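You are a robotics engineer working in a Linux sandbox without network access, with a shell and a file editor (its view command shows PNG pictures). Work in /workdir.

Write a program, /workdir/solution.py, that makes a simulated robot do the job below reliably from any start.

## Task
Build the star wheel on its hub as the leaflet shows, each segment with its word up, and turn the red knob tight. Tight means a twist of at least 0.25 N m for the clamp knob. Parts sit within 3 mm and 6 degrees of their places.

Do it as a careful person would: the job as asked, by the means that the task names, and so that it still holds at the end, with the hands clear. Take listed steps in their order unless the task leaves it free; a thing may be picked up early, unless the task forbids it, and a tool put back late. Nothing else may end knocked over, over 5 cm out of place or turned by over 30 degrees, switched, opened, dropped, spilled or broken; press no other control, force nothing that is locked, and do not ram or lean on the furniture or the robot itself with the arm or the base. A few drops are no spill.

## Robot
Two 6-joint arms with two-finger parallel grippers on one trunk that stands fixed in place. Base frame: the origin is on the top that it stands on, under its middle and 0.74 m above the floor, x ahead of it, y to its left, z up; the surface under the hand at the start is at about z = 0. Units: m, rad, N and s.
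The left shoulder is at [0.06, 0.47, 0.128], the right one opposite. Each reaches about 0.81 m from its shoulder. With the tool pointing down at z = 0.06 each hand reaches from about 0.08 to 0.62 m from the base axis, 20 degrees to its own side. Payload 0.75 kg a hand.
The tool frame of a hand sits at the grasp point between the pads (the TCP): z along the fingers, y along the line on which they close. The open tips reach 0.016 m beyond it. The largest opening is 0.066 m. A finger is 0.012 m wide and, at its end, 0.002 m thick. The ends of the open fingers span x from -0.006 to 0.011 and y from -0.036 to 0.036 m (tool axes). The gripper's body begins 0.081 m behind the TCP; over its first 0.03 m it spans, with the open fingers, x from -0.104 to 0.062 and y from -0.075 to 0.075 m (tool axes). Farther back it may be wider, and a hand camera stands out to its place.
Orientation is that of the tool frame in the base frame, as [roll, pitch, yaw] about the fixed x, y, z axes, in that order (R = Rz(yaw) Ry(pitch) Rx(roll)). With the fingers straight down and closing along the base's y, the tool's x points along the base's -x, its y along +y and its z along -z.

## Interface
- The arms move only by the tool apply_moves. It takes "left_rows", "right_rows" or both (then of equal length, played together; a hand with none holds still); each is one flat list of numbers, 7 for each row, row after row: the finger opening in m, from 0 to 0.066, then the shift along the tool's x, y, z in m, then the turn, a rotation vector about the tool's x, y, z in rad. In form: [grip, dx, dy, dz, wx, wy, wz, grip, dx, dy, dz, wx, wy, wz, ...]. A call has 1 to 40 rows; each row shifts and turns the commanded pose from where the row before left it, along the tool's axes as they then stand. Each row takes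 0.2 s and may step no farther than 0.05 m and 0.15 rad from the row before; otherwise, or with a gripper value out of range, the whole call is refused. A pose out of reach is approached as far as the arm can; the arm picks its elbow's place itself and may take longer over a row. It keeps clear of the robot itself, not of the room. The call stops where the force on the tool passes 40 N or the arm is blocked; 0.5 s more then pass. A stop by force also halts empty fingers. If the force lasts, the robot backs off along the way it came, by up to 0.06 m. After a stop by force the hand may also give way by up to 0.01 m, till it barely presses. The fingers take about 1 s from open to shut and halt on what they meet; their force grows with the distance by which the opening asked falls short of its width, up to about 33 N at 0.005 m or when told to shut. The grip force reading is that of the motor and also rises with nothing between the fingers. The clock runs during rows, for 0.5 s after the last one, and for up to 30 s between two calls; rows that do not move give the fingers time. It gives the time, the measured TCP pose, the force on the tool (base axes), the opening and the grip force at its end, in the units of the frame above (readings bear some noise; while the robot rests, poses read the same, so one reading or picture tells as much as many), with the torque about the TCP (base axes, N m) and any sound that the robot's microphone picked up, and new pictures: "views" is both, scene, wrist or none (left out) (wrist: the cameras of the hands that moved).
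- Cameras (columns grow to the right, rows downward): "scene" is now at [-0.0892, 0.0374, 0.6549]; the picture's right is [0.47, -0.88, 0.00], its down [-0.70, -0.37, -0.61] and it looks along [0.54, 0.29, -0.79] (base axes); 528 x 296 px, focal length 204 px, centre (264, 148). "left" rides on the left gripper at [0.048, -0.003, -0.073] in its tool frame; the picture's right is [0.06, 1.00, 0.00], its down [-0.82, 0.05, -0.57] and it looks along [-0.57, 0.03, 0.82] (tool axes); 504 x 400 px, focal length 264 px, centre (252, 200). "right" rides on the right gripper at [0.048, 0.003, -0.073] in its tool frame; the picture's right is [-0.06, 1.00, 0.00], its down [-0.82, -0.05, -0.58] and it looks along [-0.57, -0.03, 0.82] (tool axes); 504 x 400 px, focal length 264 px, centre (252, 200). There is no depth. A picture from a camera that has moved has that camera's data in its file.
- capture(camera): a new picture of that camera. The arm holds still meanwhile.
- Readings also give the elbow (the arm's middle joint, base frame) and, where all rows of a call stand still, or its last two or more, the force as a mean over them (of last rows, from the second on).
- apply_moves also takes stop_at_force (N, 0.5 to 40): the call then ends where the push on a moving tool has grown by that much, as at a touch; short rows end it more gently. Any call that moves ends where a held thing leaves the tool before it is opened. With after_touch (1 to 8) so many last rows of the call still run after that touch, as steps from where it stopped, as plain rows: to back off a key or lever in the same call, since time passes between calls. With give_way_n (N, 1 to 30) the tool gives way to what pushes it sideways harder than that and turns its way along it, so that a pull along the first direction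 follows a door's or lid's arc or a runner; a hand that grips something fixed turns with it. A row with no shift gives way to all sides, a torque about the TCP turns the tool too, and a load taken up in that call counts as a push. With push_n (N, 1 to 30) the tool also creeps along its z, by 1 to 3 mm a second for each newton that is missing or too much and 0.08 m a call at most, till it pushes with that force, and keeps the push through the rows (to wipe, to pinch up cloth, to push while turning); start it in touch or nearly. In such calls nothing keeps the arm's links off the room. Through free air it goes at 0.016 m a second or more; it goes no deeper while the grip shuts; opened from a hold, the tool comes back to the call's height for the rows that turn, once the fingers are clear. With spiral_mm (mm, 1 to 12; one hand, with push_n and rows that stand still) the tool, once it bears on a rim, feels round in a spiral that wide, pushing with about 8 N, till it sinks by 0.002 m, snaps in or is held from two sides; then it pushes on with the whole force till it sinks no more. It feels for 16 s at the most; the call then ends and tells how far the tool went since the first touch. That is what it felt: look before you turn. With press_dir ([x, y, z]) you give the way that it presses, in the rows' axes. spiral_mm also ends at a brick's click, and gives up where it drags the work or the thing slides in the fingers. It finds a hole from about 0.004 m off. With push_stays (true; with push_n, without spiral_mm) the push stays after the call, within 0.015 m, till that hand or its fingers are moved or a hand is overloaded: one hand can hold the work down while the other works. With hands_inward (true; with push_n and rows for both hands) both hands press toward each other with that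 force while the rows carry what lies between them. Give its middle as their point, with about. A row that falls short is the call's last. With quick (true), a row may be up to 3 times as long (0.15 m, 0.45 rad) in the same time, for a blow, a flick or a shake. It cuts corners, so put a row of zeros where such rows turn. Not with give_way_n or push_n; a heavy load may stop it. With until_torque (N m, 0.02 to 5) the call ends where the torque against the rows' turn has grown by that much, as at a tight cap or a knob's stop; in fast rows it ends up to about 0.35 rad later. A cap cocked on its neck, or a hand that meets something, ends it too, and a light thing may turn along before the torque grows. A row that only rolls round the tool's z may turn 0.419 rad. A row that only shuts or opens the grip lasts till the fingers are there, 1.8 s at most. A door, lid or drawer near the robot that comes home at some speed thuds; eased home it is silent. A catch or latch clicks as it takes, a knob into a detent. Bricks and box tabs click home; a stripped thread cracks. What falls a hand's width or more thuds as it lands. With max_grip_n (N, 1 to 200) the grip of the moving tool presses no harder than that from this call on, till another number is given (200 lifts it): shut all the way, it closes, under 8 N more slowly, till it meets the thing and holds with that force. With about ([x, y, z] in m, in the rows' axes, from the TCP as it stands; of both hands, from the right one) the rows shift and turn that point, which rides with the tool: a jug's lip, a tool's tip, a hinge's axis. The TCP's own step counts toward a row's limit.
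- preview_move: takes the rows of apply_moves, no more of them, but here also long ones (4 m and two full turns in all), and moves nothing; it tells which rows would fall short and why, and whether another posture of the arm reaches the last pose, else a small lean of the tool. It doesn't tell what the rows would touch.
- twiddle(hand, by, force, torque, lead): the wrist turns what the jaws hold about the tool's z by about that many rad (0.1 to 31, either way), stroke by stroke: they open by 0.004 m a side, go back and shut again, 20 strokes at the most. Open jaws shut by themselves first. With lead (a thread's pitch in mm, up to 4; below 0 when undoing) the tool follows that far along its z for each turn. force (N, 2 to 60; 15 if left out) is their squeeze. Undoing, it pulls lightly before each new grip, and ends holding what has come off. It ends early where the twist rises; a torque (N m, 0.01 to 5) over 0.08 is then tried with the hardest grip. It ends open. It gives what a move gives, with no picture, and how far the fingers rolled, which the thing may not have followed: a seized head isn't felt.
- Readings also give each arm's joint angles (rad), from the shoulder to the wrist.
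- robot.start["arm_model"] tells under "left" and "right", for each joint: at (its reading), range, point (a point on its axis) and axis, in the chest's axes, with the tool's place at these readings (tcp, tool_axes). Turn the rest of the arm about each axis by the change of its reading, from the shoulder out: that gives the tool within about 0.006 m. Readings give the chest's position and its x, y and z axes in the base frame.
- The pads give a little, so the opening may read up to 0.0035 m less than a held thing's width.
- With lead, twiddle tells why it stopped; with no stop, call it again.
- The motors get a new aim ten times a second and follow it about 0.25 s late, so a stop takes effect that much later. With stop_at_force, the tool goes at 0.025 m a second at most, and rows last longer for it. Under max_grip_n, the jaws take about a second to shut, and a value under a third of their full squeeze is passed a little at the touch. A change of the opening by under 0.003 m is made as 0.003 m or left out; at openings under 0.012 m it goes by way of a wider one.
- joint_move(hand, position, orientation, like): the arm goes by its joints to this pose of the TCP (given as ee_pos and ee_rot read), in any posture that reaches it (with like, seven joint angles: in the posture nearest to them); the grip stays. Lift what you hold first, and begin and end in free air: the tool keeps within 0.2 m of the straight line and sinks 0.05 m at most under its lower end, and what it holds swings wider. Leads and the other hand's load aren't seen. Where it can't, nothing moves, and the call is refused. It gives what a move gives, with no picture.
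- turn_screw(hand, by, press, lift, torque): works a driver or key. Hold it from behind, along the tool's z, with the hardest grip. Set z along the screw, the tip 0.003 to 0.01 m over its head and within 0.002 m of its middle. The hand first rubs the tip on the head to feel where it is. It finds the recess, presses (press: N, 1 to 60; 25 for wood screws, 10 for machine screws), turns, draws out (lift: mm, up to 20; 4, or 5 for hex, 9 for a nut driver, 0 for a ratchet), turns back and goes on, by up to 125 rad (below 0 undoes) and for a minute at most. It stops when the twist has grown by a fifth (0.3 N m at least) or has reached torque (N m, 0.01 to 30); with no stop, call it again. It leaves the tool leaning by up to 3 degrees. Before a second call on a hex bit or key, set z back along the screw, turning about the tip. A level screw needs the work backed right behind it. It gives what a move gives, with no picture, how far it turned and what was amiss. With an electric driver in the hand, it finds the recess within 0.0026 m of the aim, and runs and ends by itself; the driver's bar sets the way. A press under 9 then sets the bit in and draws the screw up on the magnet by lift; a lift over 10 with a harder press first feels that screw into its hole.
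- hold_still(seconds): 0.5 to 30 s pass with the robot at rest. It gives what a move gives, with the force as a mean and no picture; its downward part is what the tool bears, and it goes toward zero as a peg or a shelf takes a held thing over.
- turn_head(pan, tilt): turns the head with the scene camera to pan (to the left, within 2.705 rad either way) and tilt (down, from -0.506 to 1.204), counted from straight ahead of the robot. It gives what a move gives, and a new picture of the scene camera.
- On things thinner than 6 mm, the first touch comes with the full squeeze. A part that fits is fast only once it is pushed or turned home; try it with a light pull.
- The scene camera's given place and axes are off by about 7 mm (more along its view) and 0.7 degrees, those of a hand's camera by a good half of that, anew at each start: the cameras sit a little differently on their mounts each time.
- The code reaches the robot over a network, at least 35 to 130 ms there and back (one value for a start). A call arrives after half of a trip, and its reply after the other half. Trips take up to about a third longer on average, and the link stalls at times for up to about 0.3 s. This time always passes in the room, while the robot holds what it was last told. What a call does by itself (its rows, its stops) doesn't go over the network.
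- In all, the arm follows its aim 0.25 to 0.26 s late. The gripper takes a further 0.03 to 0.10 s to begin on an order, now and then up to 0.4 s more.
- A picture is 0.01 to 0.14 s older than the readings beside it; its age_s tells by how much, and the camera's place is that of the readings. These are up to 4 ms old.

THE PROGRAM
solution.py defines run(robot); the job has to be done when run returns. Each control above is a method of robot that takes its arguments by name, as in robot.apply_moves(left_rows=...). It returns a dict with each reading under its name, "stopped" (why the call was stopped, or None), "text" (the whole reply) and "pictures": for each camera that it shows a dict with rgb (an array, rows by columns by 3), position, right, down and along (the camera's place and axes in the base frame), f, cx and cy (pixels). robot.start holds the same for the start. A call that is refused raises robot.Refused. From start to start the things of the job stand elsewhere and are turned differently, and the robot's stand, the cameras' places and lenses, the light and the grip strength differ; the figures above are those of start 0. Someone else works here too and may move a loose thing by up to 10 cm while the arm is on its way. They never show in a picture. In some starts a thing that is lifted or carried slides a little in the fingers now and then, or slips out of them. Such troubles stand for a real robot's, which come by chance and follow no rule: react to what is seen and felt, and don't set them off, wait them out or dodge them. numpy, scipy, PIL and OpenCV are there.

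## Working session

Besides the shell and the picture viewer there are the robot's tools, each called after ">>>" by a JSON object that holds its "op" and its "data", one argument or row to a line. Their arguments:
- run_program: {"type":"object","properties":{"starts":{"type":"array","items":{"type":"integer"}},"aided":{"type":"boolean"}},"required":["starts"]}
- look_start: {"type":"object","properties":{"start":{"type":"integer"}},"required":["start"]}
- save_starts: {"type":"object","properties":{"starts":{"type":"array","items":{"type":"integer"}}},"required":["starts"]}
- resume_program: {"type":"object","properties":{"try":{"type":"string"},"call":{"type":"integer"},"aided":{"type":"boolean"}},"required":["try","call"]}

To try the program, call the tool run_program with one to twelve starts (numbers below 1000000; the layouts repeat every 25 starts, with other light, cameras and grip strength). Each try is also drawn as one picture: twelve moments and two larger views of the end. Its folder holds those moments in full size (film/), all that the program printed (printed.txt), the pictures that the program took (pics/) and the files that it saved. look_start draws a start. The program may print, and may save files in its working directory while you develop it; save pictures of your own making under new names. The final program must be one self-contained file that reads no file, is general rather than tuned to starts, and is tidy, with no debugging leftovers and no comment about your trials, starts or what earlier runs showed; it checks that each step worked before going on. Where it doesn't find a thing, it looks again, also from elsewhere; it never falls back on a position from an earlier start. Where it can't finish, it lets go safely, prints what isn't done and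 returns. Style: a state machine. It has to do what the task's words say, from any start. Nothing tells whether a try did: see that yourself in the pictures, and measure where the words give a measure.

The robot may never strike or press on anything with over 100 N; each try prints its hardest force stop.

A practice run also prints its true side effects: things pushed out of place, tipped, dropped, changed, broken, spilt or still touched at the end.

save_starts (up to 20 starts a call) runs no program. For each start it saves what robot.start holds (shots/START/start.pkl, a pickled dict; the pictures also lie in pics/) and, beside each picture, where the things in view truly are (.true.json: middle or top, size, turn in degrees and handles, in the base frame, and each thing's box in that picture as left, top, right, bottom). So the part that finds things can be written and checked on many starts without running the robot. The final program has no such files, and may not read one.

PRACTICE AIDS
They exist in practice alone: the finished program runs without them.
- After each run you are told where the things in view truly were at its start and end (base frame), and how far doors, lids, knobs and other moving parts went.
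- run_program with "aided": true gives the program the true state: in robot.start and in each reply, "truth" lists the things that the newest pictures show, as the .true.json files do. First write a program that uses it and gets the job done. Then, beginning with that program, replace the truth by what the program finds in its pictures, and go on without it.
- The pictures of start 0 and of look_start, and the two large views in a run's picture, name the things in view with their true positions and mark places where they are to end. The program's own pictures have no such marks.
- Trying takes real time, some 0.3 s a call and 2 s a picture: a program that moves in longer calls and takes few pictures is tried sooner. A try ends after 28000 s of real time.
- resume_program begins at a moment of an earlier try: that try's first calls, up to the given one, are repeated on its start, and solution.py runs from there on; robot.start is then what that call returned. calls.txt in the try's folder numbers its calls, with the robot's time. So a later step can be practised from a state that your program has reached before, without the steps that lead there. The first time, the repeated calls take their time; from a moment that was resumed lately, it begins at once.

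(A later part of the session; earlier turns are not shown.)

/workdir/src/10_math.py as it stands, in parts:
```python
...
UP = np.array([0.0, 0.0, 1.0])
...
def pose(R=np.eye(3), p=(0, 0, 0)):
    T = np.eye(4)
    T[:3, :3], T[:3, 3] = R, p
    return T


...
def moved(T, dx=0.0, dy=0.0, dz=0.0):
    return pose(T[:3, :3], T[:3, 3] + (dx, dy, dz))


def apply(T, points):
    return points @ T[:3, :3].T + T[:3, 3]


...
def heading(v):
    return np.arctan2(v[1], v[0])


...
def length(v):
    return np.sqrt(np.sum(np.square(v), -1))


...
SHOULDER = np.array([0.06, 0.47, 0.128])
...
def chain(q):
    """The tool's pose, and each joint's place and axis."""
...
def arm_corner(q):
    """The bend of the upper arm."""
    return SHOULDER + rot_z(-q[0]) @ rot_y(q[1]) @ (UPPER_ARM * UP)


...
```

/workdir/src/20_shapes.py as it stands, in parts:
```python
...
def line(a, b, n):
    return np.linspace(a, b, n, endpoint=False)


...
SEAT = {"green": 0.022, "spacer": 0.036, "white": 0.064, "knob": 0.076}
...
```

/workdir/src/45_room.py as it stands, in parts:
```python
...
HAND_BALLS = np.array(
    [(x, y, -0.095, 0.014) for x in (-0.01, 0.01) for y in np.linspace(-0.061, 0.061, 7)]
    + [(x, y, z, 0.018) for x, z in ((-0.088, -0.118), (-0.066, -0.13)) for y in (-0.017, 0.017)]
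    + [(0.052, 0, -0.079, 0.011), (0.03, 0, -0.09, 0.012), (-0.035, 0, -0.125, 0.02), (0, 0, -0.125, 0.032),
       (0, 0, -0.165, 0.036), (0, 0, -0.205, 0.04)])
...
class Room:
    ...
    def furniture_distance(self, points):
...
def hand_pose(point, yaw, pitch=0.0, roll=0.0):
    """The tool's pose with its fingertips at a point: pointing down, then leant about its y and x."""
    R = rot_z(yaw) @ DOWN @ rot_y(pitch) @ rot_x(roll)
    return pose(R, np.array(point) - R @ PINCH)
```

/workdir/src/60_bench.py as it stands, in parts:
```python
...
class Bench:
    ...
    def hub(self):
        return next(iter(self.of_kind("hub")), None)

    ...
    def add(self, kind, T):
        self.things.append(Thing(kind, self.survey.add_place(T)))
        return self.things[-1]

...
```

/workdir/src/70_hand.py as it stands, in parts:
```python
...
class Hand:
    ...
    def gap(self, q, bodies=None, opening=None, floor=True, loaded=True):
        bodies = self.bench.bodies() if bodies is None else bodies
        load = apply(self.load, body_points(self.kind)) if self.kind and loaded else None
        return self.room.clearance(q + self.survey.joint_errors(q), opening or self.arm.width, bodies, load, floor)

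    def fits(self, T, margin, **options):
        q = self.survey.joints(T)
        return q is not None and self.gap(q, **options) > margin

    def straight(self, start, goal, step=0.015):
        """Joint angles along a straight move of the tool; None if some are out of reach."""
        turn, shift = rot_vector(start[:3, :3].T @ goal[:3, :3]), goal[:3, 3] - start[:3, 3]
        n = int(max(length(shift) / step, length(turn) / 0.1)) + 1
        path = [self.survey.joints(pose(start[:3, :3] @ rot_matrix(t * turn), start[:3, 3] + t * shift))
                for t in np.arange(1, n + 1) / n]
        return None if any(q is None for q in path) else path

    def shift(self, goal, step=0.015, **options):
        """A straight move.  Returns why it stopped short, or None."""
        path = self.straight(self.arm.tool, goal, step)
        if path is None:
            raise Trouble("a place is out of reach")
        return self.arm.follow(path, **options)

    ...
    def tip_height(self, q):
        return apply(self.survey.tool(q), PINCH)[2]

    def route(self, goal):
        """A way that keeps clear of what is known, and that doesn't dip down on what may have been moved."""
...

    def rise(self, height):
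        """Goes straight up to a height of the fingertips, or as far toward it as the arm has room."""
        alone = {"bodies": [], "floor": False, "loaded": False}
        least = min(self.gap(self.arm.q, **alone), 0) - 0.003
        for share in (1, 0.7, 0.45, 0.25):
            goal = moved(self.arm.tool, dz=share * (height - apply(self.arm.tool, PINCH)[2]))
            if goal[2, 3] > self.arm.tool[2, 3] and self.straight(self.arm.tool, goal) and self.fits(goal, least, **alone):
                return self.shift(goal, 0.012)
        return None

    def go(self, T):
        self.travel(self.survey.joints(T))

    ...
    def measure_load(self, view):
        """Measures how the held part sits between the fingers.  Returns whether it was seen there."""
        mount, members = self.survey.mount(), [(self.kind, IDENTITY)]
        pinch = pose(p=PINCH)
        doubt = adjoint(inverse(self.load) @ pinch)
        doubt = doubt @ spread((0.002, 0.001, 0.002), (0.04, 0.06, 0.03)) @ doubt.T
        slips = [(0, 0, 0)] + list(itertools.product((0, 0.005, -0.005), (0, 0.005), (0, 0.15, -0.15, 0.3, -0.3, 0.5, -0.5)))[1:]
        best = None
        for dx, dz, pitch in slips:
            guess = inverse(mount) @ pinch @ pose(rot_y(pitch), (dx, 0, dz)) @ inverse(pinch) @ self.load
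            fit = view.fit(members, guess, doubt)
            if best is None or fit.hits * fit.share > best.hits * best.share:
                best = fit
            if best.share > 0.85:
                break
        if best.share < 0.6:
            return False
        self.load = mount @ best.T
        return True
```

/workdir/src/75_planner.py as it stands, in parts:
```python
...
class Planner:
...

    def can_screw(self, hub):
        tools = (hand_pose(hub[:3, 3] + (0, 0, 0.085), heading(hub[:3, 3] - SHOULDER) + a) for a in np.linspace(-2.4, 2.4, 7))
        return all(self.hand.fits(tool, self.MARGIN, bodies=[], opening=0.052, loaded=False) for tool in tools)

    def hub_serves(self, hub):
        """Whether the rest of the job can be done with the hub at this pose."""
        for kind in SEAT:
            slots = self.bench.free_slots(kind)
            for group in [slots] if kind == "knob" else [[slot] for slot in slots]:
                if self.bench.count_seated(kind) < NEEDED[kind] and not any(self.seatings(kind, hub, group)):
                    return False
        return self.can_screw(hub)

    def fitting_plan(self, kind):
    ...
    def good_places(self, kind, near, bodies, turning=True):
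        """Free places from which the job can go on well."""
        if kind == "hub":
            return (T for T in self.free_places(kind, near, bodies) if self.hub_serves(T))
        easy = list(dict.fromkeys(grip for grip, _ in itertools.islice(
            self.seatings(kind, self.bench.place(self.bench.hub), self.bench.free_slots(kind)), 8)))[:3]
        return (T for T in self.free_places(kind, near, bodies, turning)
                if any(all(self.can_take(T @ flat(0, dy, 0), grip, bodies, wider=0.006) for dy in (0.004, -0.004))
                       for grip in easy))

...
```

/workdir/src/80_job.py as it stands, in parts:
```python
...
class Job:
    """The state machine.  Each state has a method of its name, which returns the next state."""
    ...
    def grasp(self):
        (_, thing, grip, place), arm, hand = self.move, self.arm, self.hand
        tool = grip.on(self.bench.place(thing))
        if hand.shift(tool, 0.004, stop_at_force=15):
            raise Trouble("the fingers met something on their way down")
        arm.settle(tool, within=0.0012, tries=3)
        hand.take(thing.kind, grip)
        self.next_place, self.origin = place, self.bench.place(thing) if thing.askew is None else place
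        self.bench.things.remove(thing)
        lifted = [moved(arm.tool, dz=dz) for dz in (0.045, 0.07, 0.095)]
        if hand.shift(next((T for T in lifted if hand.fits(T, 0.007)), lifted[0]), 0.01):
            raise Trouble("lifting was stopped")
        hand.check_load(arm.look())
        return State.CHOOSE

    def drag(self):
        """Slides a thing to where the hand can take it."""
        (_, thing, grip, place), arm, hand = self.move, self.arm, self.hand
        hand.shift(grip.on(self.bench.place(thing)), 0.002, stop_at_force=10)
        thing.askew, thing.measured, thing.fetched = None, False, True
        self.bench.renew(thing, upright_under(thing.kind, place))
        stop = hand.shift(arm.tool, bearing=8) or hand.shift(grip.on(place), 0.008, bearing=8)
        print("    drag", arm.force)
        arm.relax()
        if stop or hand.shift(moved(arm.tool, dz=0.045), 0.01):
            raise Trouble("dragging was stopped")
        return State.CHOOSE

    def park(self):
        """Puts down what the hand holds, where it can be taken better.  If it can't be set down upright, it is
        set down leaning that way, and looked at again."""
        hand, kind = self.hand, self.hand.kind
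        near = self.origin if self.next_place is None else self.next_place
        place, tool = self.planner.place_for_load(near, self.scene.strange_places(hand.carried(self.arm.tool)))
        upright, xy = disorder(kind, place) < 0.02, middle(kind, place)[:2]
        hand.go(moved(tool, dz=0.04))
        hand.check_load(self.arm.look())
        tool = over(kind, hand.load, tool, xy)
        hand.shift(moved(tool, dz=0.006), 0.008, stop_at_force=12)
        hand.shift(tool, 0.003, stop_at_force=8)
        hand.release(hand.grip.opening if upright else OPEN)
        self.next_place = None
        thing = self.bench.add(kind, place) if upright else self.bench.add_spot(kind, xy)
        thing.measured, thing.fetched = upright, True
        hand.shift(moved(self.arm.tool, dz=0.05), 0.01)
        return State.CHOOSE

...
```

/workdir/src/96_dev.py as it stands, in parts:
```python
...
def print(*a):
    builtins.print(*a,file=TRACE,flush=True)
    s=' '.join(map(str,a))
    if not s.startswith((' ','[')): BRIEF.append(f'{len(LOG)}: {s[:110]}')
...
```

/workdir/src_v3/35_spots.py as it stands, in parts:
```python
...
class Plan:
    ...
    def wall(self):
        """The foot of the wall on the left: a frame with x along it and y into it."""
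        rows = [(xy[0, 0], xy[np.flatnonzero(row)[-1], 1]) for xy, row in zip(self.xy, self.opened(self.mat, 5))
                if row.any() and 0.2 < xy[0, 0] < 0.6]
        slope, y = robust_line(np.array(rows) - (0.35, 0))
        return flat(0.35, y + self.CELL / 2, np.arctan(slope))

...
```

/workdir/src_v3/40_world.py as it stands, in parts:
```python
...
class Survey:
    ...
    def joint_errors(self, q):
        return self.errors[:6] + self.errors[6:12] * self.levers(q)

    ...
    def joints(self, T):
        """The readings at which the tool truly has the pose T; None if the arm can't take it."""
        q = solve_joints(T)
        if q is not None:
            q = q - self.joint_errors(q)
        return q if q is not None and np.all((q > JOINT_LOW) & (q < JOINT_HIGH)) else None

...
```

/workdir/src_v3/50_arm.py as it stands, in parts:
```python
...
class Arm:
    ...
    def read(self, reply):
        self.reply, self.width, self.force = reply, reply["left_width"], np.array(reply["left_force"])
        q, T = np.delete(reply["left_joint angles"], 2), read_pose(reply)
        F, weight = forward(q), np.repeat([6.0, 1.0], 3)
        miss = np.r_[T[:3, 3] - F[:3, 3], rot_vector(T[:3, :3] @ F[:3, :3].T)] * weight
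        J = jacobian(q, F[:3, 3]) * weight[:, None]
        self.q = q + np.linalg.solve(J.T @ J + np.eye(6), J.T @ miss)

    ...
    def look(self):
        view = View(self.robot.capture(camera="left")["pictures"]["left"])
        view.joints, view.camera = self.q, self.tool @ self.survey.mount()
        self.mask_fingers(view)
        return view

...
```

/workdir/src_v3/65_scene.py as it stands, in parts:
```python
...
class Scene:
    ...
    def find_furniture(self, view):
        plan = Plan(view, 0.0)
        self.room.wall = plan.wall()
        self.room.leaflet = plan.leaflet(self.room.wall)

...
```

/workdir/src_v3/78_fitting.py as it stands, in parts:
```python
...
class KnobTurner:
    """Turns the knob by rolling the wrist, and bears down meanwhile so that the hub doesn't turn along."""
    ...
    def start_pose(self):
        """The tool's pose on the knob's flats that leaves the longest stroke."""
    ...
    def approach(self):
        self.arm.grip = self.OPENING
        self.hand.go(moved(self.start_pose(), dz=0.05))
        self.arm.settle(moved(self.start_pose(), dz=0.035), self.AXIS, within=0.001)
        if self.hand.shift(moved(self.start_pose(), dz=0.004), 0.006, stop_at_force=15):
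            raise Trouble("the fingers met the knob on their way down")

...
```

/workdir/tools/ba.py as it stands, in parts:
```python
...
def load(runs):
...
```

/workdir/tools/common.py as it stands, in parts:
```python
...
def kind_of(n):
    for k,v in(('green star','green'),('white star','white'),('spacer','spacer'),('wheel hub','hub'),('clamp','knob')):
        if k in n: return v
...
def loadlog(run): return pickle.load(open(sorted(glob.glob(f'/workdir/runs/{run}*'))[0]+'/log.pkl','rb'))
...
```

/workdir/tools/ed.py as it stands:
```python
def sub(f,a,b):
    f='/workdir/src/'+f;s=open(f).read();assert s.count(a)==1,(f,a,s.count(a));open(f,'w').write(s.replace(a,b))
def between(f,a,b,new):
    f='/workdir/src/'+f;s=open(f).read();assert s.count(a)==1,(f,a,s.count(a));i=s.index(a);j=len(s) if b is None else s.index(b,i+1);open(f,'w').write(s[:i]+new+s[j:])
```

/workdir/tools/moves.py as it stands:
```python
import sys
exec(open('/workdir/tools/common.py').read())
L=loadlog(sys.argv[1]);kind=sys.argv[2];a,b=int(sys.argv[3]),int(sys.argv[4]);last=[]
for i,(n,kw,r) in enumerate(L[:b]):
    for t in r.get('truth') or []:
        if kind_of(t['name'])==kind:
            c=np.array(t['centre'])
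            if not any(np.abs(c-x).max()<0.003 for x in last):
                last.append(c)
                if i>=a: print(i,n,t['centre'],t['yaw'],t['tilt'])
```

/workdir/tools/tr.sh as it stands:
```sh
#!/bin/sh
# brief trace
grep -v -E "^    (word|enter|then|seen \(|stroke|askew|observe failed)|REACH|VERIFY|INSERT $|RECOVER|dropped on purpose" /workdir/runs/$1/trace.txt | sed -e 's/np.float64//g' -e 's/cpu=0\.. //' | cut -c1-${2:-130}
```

```bash
cd /workdir; tools/tr.sh 026_start4 | grep -v -E "None cost 0.00|INSPECT" | head -24; echo; tools/tr.sh 026_start9 | grep -v -E "None cost 0.00|INSPECT"| tail -n +3 | cut -c1-120; python3 tools/moves.py 026_start9 hub 0 700 | head; echo; tools/tr.sh 026_start12 | grep -v -E "None cost 0.00|INSPECT"| tail -n +3 | cut -c1-120
```

```text
[1] t=3 PREPARE 
[5] t=4 SEARCH g k w s s g g s w h w
[21] t=49 cpu=1.0 CALIBRATE [0.5 0.5 0.8] [  0.  -6.   4.  11.  71. -77.   0.   3.   3.  20.  14.   0.   1.   1.  -1.   2.  -1.   
[29] t=49 cpu=2.9 CHOOSE 
[35] t=66 GRASP hub askew None cost 1.12 fetch True w 0.0156 slide [-0. -0.  0.  0.  0.  0.]
[39] t=74 PARK 
[92] t=137 GRASP green askew None cost 0.17 fetch False w 0.0344 slide [-1.  0.  1.  1. -4. -5.]
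[136] t=180 GRASP green askew None cost 0.65 fetch False w 0.0353 slide [ 1.  0.  0.  2. -3. -7.]
INSERT: a move ended early: stopped in row 8 (left hand): the held thing left the tool; the commanded pose is now the measured one
[146] t=193 SEARCH K W S S S W W H g
[161] t=216 GRASP green askew None cost 0.57 fetch False w 0.0348 slide [-1.  0.  1.  3.  4.  5.]
[235] t=299 GRASP spacer askew None cost 0.17 fetch False w 0.027 slide [  0.   2.   1.  -6.   7. -62.]
[268] t=332 GRASP spacer askew None cost 0.17 fetch False w 0.0268 slide [ 0. -3.  1. -4.  8. 58.]
[360] t=423 GRASP white askew None cost 0.17 fetch False w 0.0517 slide [-2. -0.  1. -0. 14. -1.]
[396] t=467 GRASP white askew None cost 0.90 fetch True w 0.0245 slide [  1.   2.   2.  20.  -3. -28.]
[400] t=476 PARK 
[416] t=489 GRASP white askew None cost 0.65 fetch False w 0.0528 slide [ 1. -0.  3. -2.  8.  3.]
[455] t=540 GRASP knob askew None cost 0.17 fetch False w 0.0401 slide [  1.   0.  -1.  12. -26.  -5.]
    knob True ((0.08136266978713806), (0.0))
[486] t=576 cpu=1.9 SCREW 
SCREW: no free way to a place
    knob True ((0.08251926250061543), (0.0))
[491] t=583 cpu=2.3 SCREW 
SCREW: no free way to a place

[24] t=58 CALIBRATE [0.4 0.4 0.6] [  0.  -6.   3.  41. -41.  52.   0.   5.   6.  13.  28.   0.   3.  -2.   1.  -3.   6. 
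[119] t=156 GRASP green askew None cost 0.47 fetch False w 0.0343 slide [ 0. -0.  1. -2.  2.  4.]
INSERT: a move ended early: stopped in row 6 (left hand): the held thing left the tool; the commanded pose is now the me
[174] t=222 SEARCH S K S W H W W s
    located spacer 0.89 [0.3743 0.3733 0.0165] [ 0.9999  0.0027 -0.0133]
[193] t=261 GRASP spacer askew [ 1.     0.     0.005 -0.015] cost 0.33 fetch True w 0.0185 slide [-0.  0. -0.  0.  0.  0
GRASP: lifting was stopped
[202] t=272 SEARCH S K S W H W W s
    located spacer 0.88 [0.3733 0.371  0.0159] [ 0.9999  0.0037 -0.0141]
[222] t=316 GRASP spacer askew [ 1.    -0.003  0.004 -0.015] cost 0.33 fetch True w 0.0605 slide [    0.     0.    28. -
[226] t=329 PARK 
[324] t=436 GRASP spacer askew None cost 0.17 fetch False w 0.0269 slide [  0.  -3.   1. -15.   2.  33.]
[445] t=573 GRASP white askew None cost 0.90 fetch True w 0.0248 slide [-2.  2.  3. 11.  8.  6.]
[449] t=584 PARK 
[463] t=597 GRASP white askew None cost 0.30 fetch False w 0.0522 slide [ 1.  0.  2.  1. -2. -1.]
INSERT: a move ended early: stopped in row 5 (left hand): the held thing left the tool; the commanded pose is now the me
[508] t=658 SEARCH H k
    knob True ((0.0822369214255178), (0.0))
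[551] t=943 cpu=2.9 SCREW 
    twists [0.38 0.44]
[661] t=967 TIGHTEN 
    knob True ((0.07448534236039402), (0.3333333333333333))
The star wheel is built and its knob is tight.
[683] t=979 cpu=4.6 FINISH 
  note 168 apply_moves ['stopped in row 6 (left hand): the held thing left the tool; the commanded pose is now the measu
  note 196 apply_moves ['stopped in row 5 (left hand): the held thing left the tool; the commanded pose is now the measu
  note 502 apply_moves ['stopped in row 5 (left hand): the held thing left the tool; the commanded pose is now the measu
0 start [0.356, 0.163, 0.046] -81.0 0
584 apply_moves [0.354, 0.158, 0.046] -94.0 0
639 apply_moves [0.351, 0.159, 0.046] -114.0 0

[23] t=49 CALIBRATE [0.4 0.4 0.7] [ -0. -10.   5.  78.   9.  34.   0.   1.   8.  30.  31.   0.   1.   2.   3.  -1.  -3. 
The green segment is no longer where it was.
[38] t=61 SEARCH K S S G G W S W H W g
    drag [-6.8 -0.1 12.6]
[129] t=158 DRAG green askew None cost 1.00 fetch True w 0.0202 slide None
    drag [ 4.5 -4.1  4. ]
[380] t=427 DRAG white askew None cost 1.10 fetch True w 0.0196 slide None
DRAG: a place is out of reach
    knob True ((0.08216368214261582), (0.0))
[466] t=771 cpu=2.9 SCREW 
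    twists [0.33 0.39 0.37 0.43]
[601] t=796 TIGHTEN 
    knob True ((0.0749338689338013), (0.3333333333333333))
The star wheel is built and its knob is tight.
[630] t=805 cpu=1.8 FINISH 
```

```bash
cd /workdir; grep stroke runs/026_start9/trace.txt | cut -c1-150; cat > /tmp/a.py <<'E'
exec(open('/workdir/tools/common.py').read())
L=loadlog('026_start9');last=None
for i,(n,kw,r) in enumerate(L):
    if i>545:
        d={kind_of(t['name']):t for t in r.get('truth') or []}
        if 'hub' in d and 'knob' in d:
            x=(d['hub']['yaw'],d['hub']['centre'][:2],d['hub']['tilt'])
            if x!=last: print(i,x,d['knob']['yaw'],d['knob']['centre'][2],r.get('left_width'),r.get('left_force'),round(r['left_joint angles'][6],2),{k:v for k,v in kw.items() if k!='left_rows'})
            last=x
E
python3 /tmp/a.py | cut -c1-150|head -24
```

```text
    stroke 0.08098061898601563 False 0.08977305541287628 [ 0.5 -0.2 23.5]
    stroke 0.07972937123306661 False 0.07068844489438925 [ 1.8 -2.9 19.1]
    stroke 0.07848332409900943 False 0.08912915022876312 [-3.5  4.4 27.5]
    stroke 0.0772349931789452 False 0.06253964011733242 [-4.2  3.  20.9]
    stroke 0.076 False 0.09571308008795243 [-3.2  2.3 20.7]
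    stroke 0.076 False 0.09272749226573357 [-4.1  3.1 22. ]
    stroke 0.076 False 0.022335062541104556 [-4.1  5.  24.7]
    stroke 0.076 True None [ 1.5 -0.6  0.5]Traceback (most recent call last):
  File "/tmp/a.py", line 8, in <module>
    if x!=last: print(i,x,d['knob']['yaw'],d['knob']['centre'][2],r.get('left_width'),r.get('left_force'),round(r['left_joint angles'][6],2),{k:v for k,v in kw.items() if k!='left_rows'})
                                                                                                                ~^^^^^^^^^^^^^^^^^^^^^
KeyError: 'left_joint angles'
```

```bash
cd /workdir; sed -i "s/if i>545:/if i>545 and 'left_width' in r:/" /tmp/a.py; python3 /tmp/a.py | cut -c1-150|head -24
```

```text
547 (-81.0, [0.355, 0.163], 0) -171.0 0.103 0.0541 [0.8, -0.7, -0.2] 1.43 {}
582 (-81.0, [0.354, 0.162], 0) -103.0 0.102 0.0371 [0.0, 1.9, 12.7] 2.44 {}
584 (-94.0, [0.354, 0.158], 0) -43.0 0.101 0.0371 [3.9, -4.2, 19.0] -2.8 {'until_torque': 0.25}
598 (-94.0, [0.353, 0.158], 0) -43.0 0.101 0.0517 [1.7, -0.3, 6.4] 2.43 {}
602 (-105.0, [0.354, 0.159], 0) 19.0 0.099 0.0369 [-3.9, 5.4, 28.1] -2.79 {'until_torque': 0.25}
614 (-109.0, [0.354, 0.16], 0) 80.0 0.098 0.0367 [-5.3, 4.4, 18.6] -2.8 {'until_torque': 0.25}
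628 (-110.0, [0.353, 0.159], 0) 142.0 0.097 0.0366 [-4.3, 5.3, 23.0] -2.79 {'until_torque': 0.25}
637 (-110.0, [0.354, 0.159], 0) 142.0 0.097 0.0366 [-1.4, 0.4, 6.6] 2.43 {}
639 (-114.0, [0.351, 0.159], 0) -158.0 0.096 0.0366 [-6.5, 6.8, 21.4] -2.79 {'until_torque': 0.25}
647 (-114.0, [0.354, 0.159], 0) -158.0 0.096 0.0367 [-2.4, 0.7, 4.9] 2.43 {}
649 (-125.0, [0.354, 0.161], 0) -98.0 0.095 0.0366 [-3.5, 4.9, 20.7] -2.79 {'until_torque': 0.25}
650 (-126.0, [0.354, 0.161], 0) -98.0 0.095 0.0366 [-3.9, 4.6, 24.1] -2.8 {}
653 (-126.0, [0.355, 0.161], 0) -98.0 0.095 0.0366 [0.1, 1.1, 2.6] -2.8 {}
660 (-122.0, [0.355, 0.161], 0) 132.0 0.094 0.0371 [1.5, -0.6, 0.5] 0.15 {'until_torque': 0.25}
669 (-121.0, [0.355, 0.161], 0) 132.0 0.094 0.0372 [-2.1, 0.4, 0.9] 2.26 {}
673 (-122.0, [0.355, 0.161], 0) 132.0 0.094 0.0371 [-1.7, 1.0, 24.1] 2.24 {}
```

```bash
cd /workdir; cat > /tmp/a.py <<'E'
exec(open('/workdir/tools/common.py').read())
L=loadlog('026_start4')
class Rb: start=L[0][2]
J=Job(Rb);err,places,seated=pickle.load(open('runs/026_start4/state.pkl','rb'));J.survey.errors=err
J.arm.read(L[4][2]);Rb.capture=lambda camera:L[5][2] if 'scene' in L[5][2].get('pictures',{}) else L[4][2]
for i in (3,4,5):
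    if L[i][0]=='capture': Rb.capture=lambda camera,i=i:L[i][2]
J.scene.find_furniture(J.scene.look());J.room.doubt=0.006
h=J.bench.add('hub',places[-1]);h.measured=True;J.bench.seated=seated;print(places[-1][:2,3],J.room.wall[1,3])
J.arm.read(L[486][2]);print(J.arm.q,J.hand.gap(J.arm.q))
K=KnobTurner(J.hand,0.0815,0)
for dz in (0,0.02,0.035,0.05):
    q=J.survey.joints(moved(K.start_pose(),dz=dz));T,pl,ax=chain(q+J.survey.joint_errors(q));pts=apply(T,HAND_BALLS[:,:3]);c=arm_corner(q+J.survey.joint_errors(q))
    print(dz,q.round(2),J.hand.gap(q),J.hand.gap(q,bodies=[]),(length(pts[:,None]-line(SHOULDER,c,8))-HAND_BALLS[:,3:]-0.035).min(),J.room.furniture_distance(np.array([c+0.04*ax[1],c-0.04*ax[1]]))-0.022,J.hand.route(q) is not None)
E
python3 /tmp/a.py | cut -c1-190
```

```text
Traceback (most recent call last):
  File "/tmp/a.py", line 5, in <module>
    J.arm.read(L[4][2]);Rb.capture=lambda camera:L[5][2] if 'scene' in L[5][2].get('pictures',{}) else L[4][2]
    ~~~~~~~~~~^^^^^^^^^
  File "/workdir/src/50_arm.py", line 28, in read
    self.reply, self.width, self.force = reply, reply["left_width"], np.array(reply["left_force"])
                                                ~~~~~^^^^^^^^^^^^^^
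KeyError: 'left_width'
```

```bash
cd /workdir; sed -i "s/J.arm.read(L\[4\]\[2\]);Rb.*/J.arm.read(L[3][2])/" /tmp/a.py; python3 /tmp/a.py | cut -c1-190
```

```text
[0.2043 0.2877] 0.6024248515359168
[ 0.9086 -0.179   1.9059 -0.01    1.608   0.0895] 0.06018013209888379
0 [ 0.9  -0.32  2.33 -0.01  1.06  2.17] 0.0040459331015370616 0.017207482701395826 0.14090300830156235 [0.0043 0.0539] False
0.02 [ 0.9  -0.35  2.28 -0.01  1.14  2.17] -0.009003318875205113 -0.009003318875205113 0.1480817123358178 [-0.0023  0.0474] False
0.035 [ 0.9  -0.37  2.25 -0.01  1.19  2.17] -0.02496275695589867 -0.02496275695589867 0.15356651019212147 [-0.0062  0.0434] False
0.05 [ 0.9  -0.39  2.21 -0.01  1.25  2.17] -0.037968126924489705 -0.037968126924489705 0.15990219006182657 [-0.0095  0.0401] False
```

```bash
cd /workdir; cat > /tmp/e.py <<'E'
exec(open('/workdir/tools/ed.py').read())
between('75_planner.py','''    def can_screw(self, hub):''','''        for kind in SEAT:
            slots''','''    def can_screw(self, hub, margin):
        tools = (hand_pose(hub[:3, 3] + z * UP, heading(hub[:3, 3] - SHOULDER) + a) for z in (0.135, 0.083) for a in np.linspace(-2.4, 2.4, 7))
        return all(self.hand.fits(tool, margin, bodies=[], opening=0.052, loaded=False) for tool in tools)

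    def hub_serves(self, hub, margin=0.01):
        """Whether the rest of the job can be done with the hub at this pose."""
        if not self.can_screw(hub, margin):
            return False
''')
sub('75_planner.py','        return self.can_screw(hub)\n','        return True\n')
sub('75_planner.py','if self.hub_serves(T))','if self.hub_serves(T, 0.025))')
sub('78_fitting.py','''self.hand.go(moved(self.start_pose(), dz=0.05))''','''self.hand.go(moved(self.start_pose(), dz=0.045))''')
sub('80_job.py','''        lifted = [moved(arm.tool, dz=dz) for dz in (0.045, 0.07, 0.095)]
        if hand.shift(next((T for T in lifted if hand.fits(T, 0.007)), lifted[0]), 0.01):
''','''        if hand.lift(next((dz for dz in (0.045, 0.07, 0.095) if hand.fits(moved(arm.tool, dz=dz), 0.007)), 0.045)):
''')
sub('80_job.py','if stop or hand.shift(moved(arm.tool, dz=0.045), 0.01):','if stop or hand.lift(0.045):')
sub('80_job.py','        hand.shift(moved(self.arm.tool, dz=0.05), 0.01)\n','        hand.lift(0.05)\n')
between('70_hand.py','    def rise(self, height):','    def go(self, T):','''    def lift(self, dz):
        """Goes straight up, by as much of dz as the arm has room for.  Returns why it stopped short, or None."""
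        alone = {"bodies": [], "floor": False, "loaded": False}
        least = min(self.gap(self.arm.q, **alone), 0) - 0.003
        goals = (moved(self.arm.tool, dz=share * dz) for share in (1, 0.7, 0.45, 0.25) if dz > 0)
        goal = next((T for T in goals if self.straight(self.arm.tool, T) and self.fits(T, least, **alone)), None)
        return None if goal is None else self.shift(goal, 0.011)

    def rise(self, height):
        self.lift(height - self.tip_height(self.arm.q))

''')
E
python3 /tmp/e.py; ./mk.sh; cat tools/t19.py | head -60
```

```text
2410 solution.py
"kinematic dry run of the planner over the layouts"
from common import *
class R:
    def __init__(s,st): s.start=st
    def capture(s,camera): return s.start
P0=None
def setup(i):
    global P0
    s=pickle.load(open(f'shots/{i}/start.pkl','rb'));t=[x for x in json.load(open(f'shots/{i}/pics/000_scene.true.json'))['things'] if kind_of(x['name'])]
    S=Survey();a=Arm(R(s),S);B=Bench(S);room=Room();sc=Scene(a,B,room);v=sc.look();sc.find_furniture(v)
    for x in t: B.add(kind_of(x['name']),truepose(x)).measured=True
    sc.align(v);H=Hand(a,B,room)
    if P0 is None: P0=Planner(H)
    P0.hand,P0.bench,P0.room=H,B,room
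    return S,a,B,H,P0
def dry(S,a,B,H,P):
    o='';n=0
    while B.next_kind() and n<20:
        kind=B.next_kind();t0=time.time();n+=1
        c,t,g,T=P.next_move(kind)
        if t is None: o+=f' STUCK {kind} '+str([(B.centre(t).round(2),round(np.degrees(heading(B.place(t)[:,0])))) for t in B.of_kind(kind)]);break
        if T is None:
            H.kind=kind;H.load=inverse(g.tool);slot=P.slot_for_load();H.kind=None;B.things.remove(t);B.seated.append((kind,slot));o+=f' {kind[0]}{g.cost:.1f}'
        else:
            o+=f' [F {t.kind} {g.cost:.1f} d={length(middle(t.kind,T)-B.centre(t)):.2f}]';B.renew(t,T);t.fetched=True
        if time.time()-t0>2: o+=f'({time.time()-t0:.0f}s)'
    return o+('' if P.can_screw(B.place(B.hub)) else ' NOSCREW')
if __name__=='__main__':
    for i in (map(int,sys.argv[1:]) if sys.argv[1:] else range(25)): print(i,dry(*setup(i)),flush=True)
```

```bash
cd /workdir; sed -i 's/P.can_screw(B.place(B.hub))/P.can_screw(B.place(B.hub),0.005)/' tools/t19.py; (python3 tools/t19.py $(seq 0 12) > /tmp/d1.txt &  python3 tools/t19.py $(seq 13 24) > /tmp/d2.txt; wait); cat /tmp/d1.txt /tmp/d2.txt | sed -e 's/ [gswk]0\.[0-3]//g' | cut -c1-200
```

```text
0  [F green 0.3 d=0.03] g0.5
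1  [F green 0.5 d=0.06] [F white 0.5 d=0.15]
2 
3  [F white 0.5 d=0.17]
4  [F hub 0.5 d=0.11] [F white 0.5 d=0.13] w0.6
5  [F green 0.3 d=0.04] w0.6
6 
7  [F green 0.3 d=0.03]
8  w0.6
9  g0.5 [F white 0.3 d=0.16]
10  [F green 0.3 d=0.04] [F white 0.3 d=0.11]
11  w0.6
12  g0.7 [F white 0.6 d=0.18]
13  s0.7
14  [F white 0.6 d=0.18]
15 
16 
17  [F white 0.5 d=0.17]
18  w0.6
19  g0.4
20  [F green 0.3 d=0.04] [F white 0.3 d=0.10]
21  [F white 0.6 d=0.22]
22  w0.6 [F white 0.3 d=0.11]
23 
24  [F green 0.0 d=0.00] [F white 0.6 d=0.20]
```

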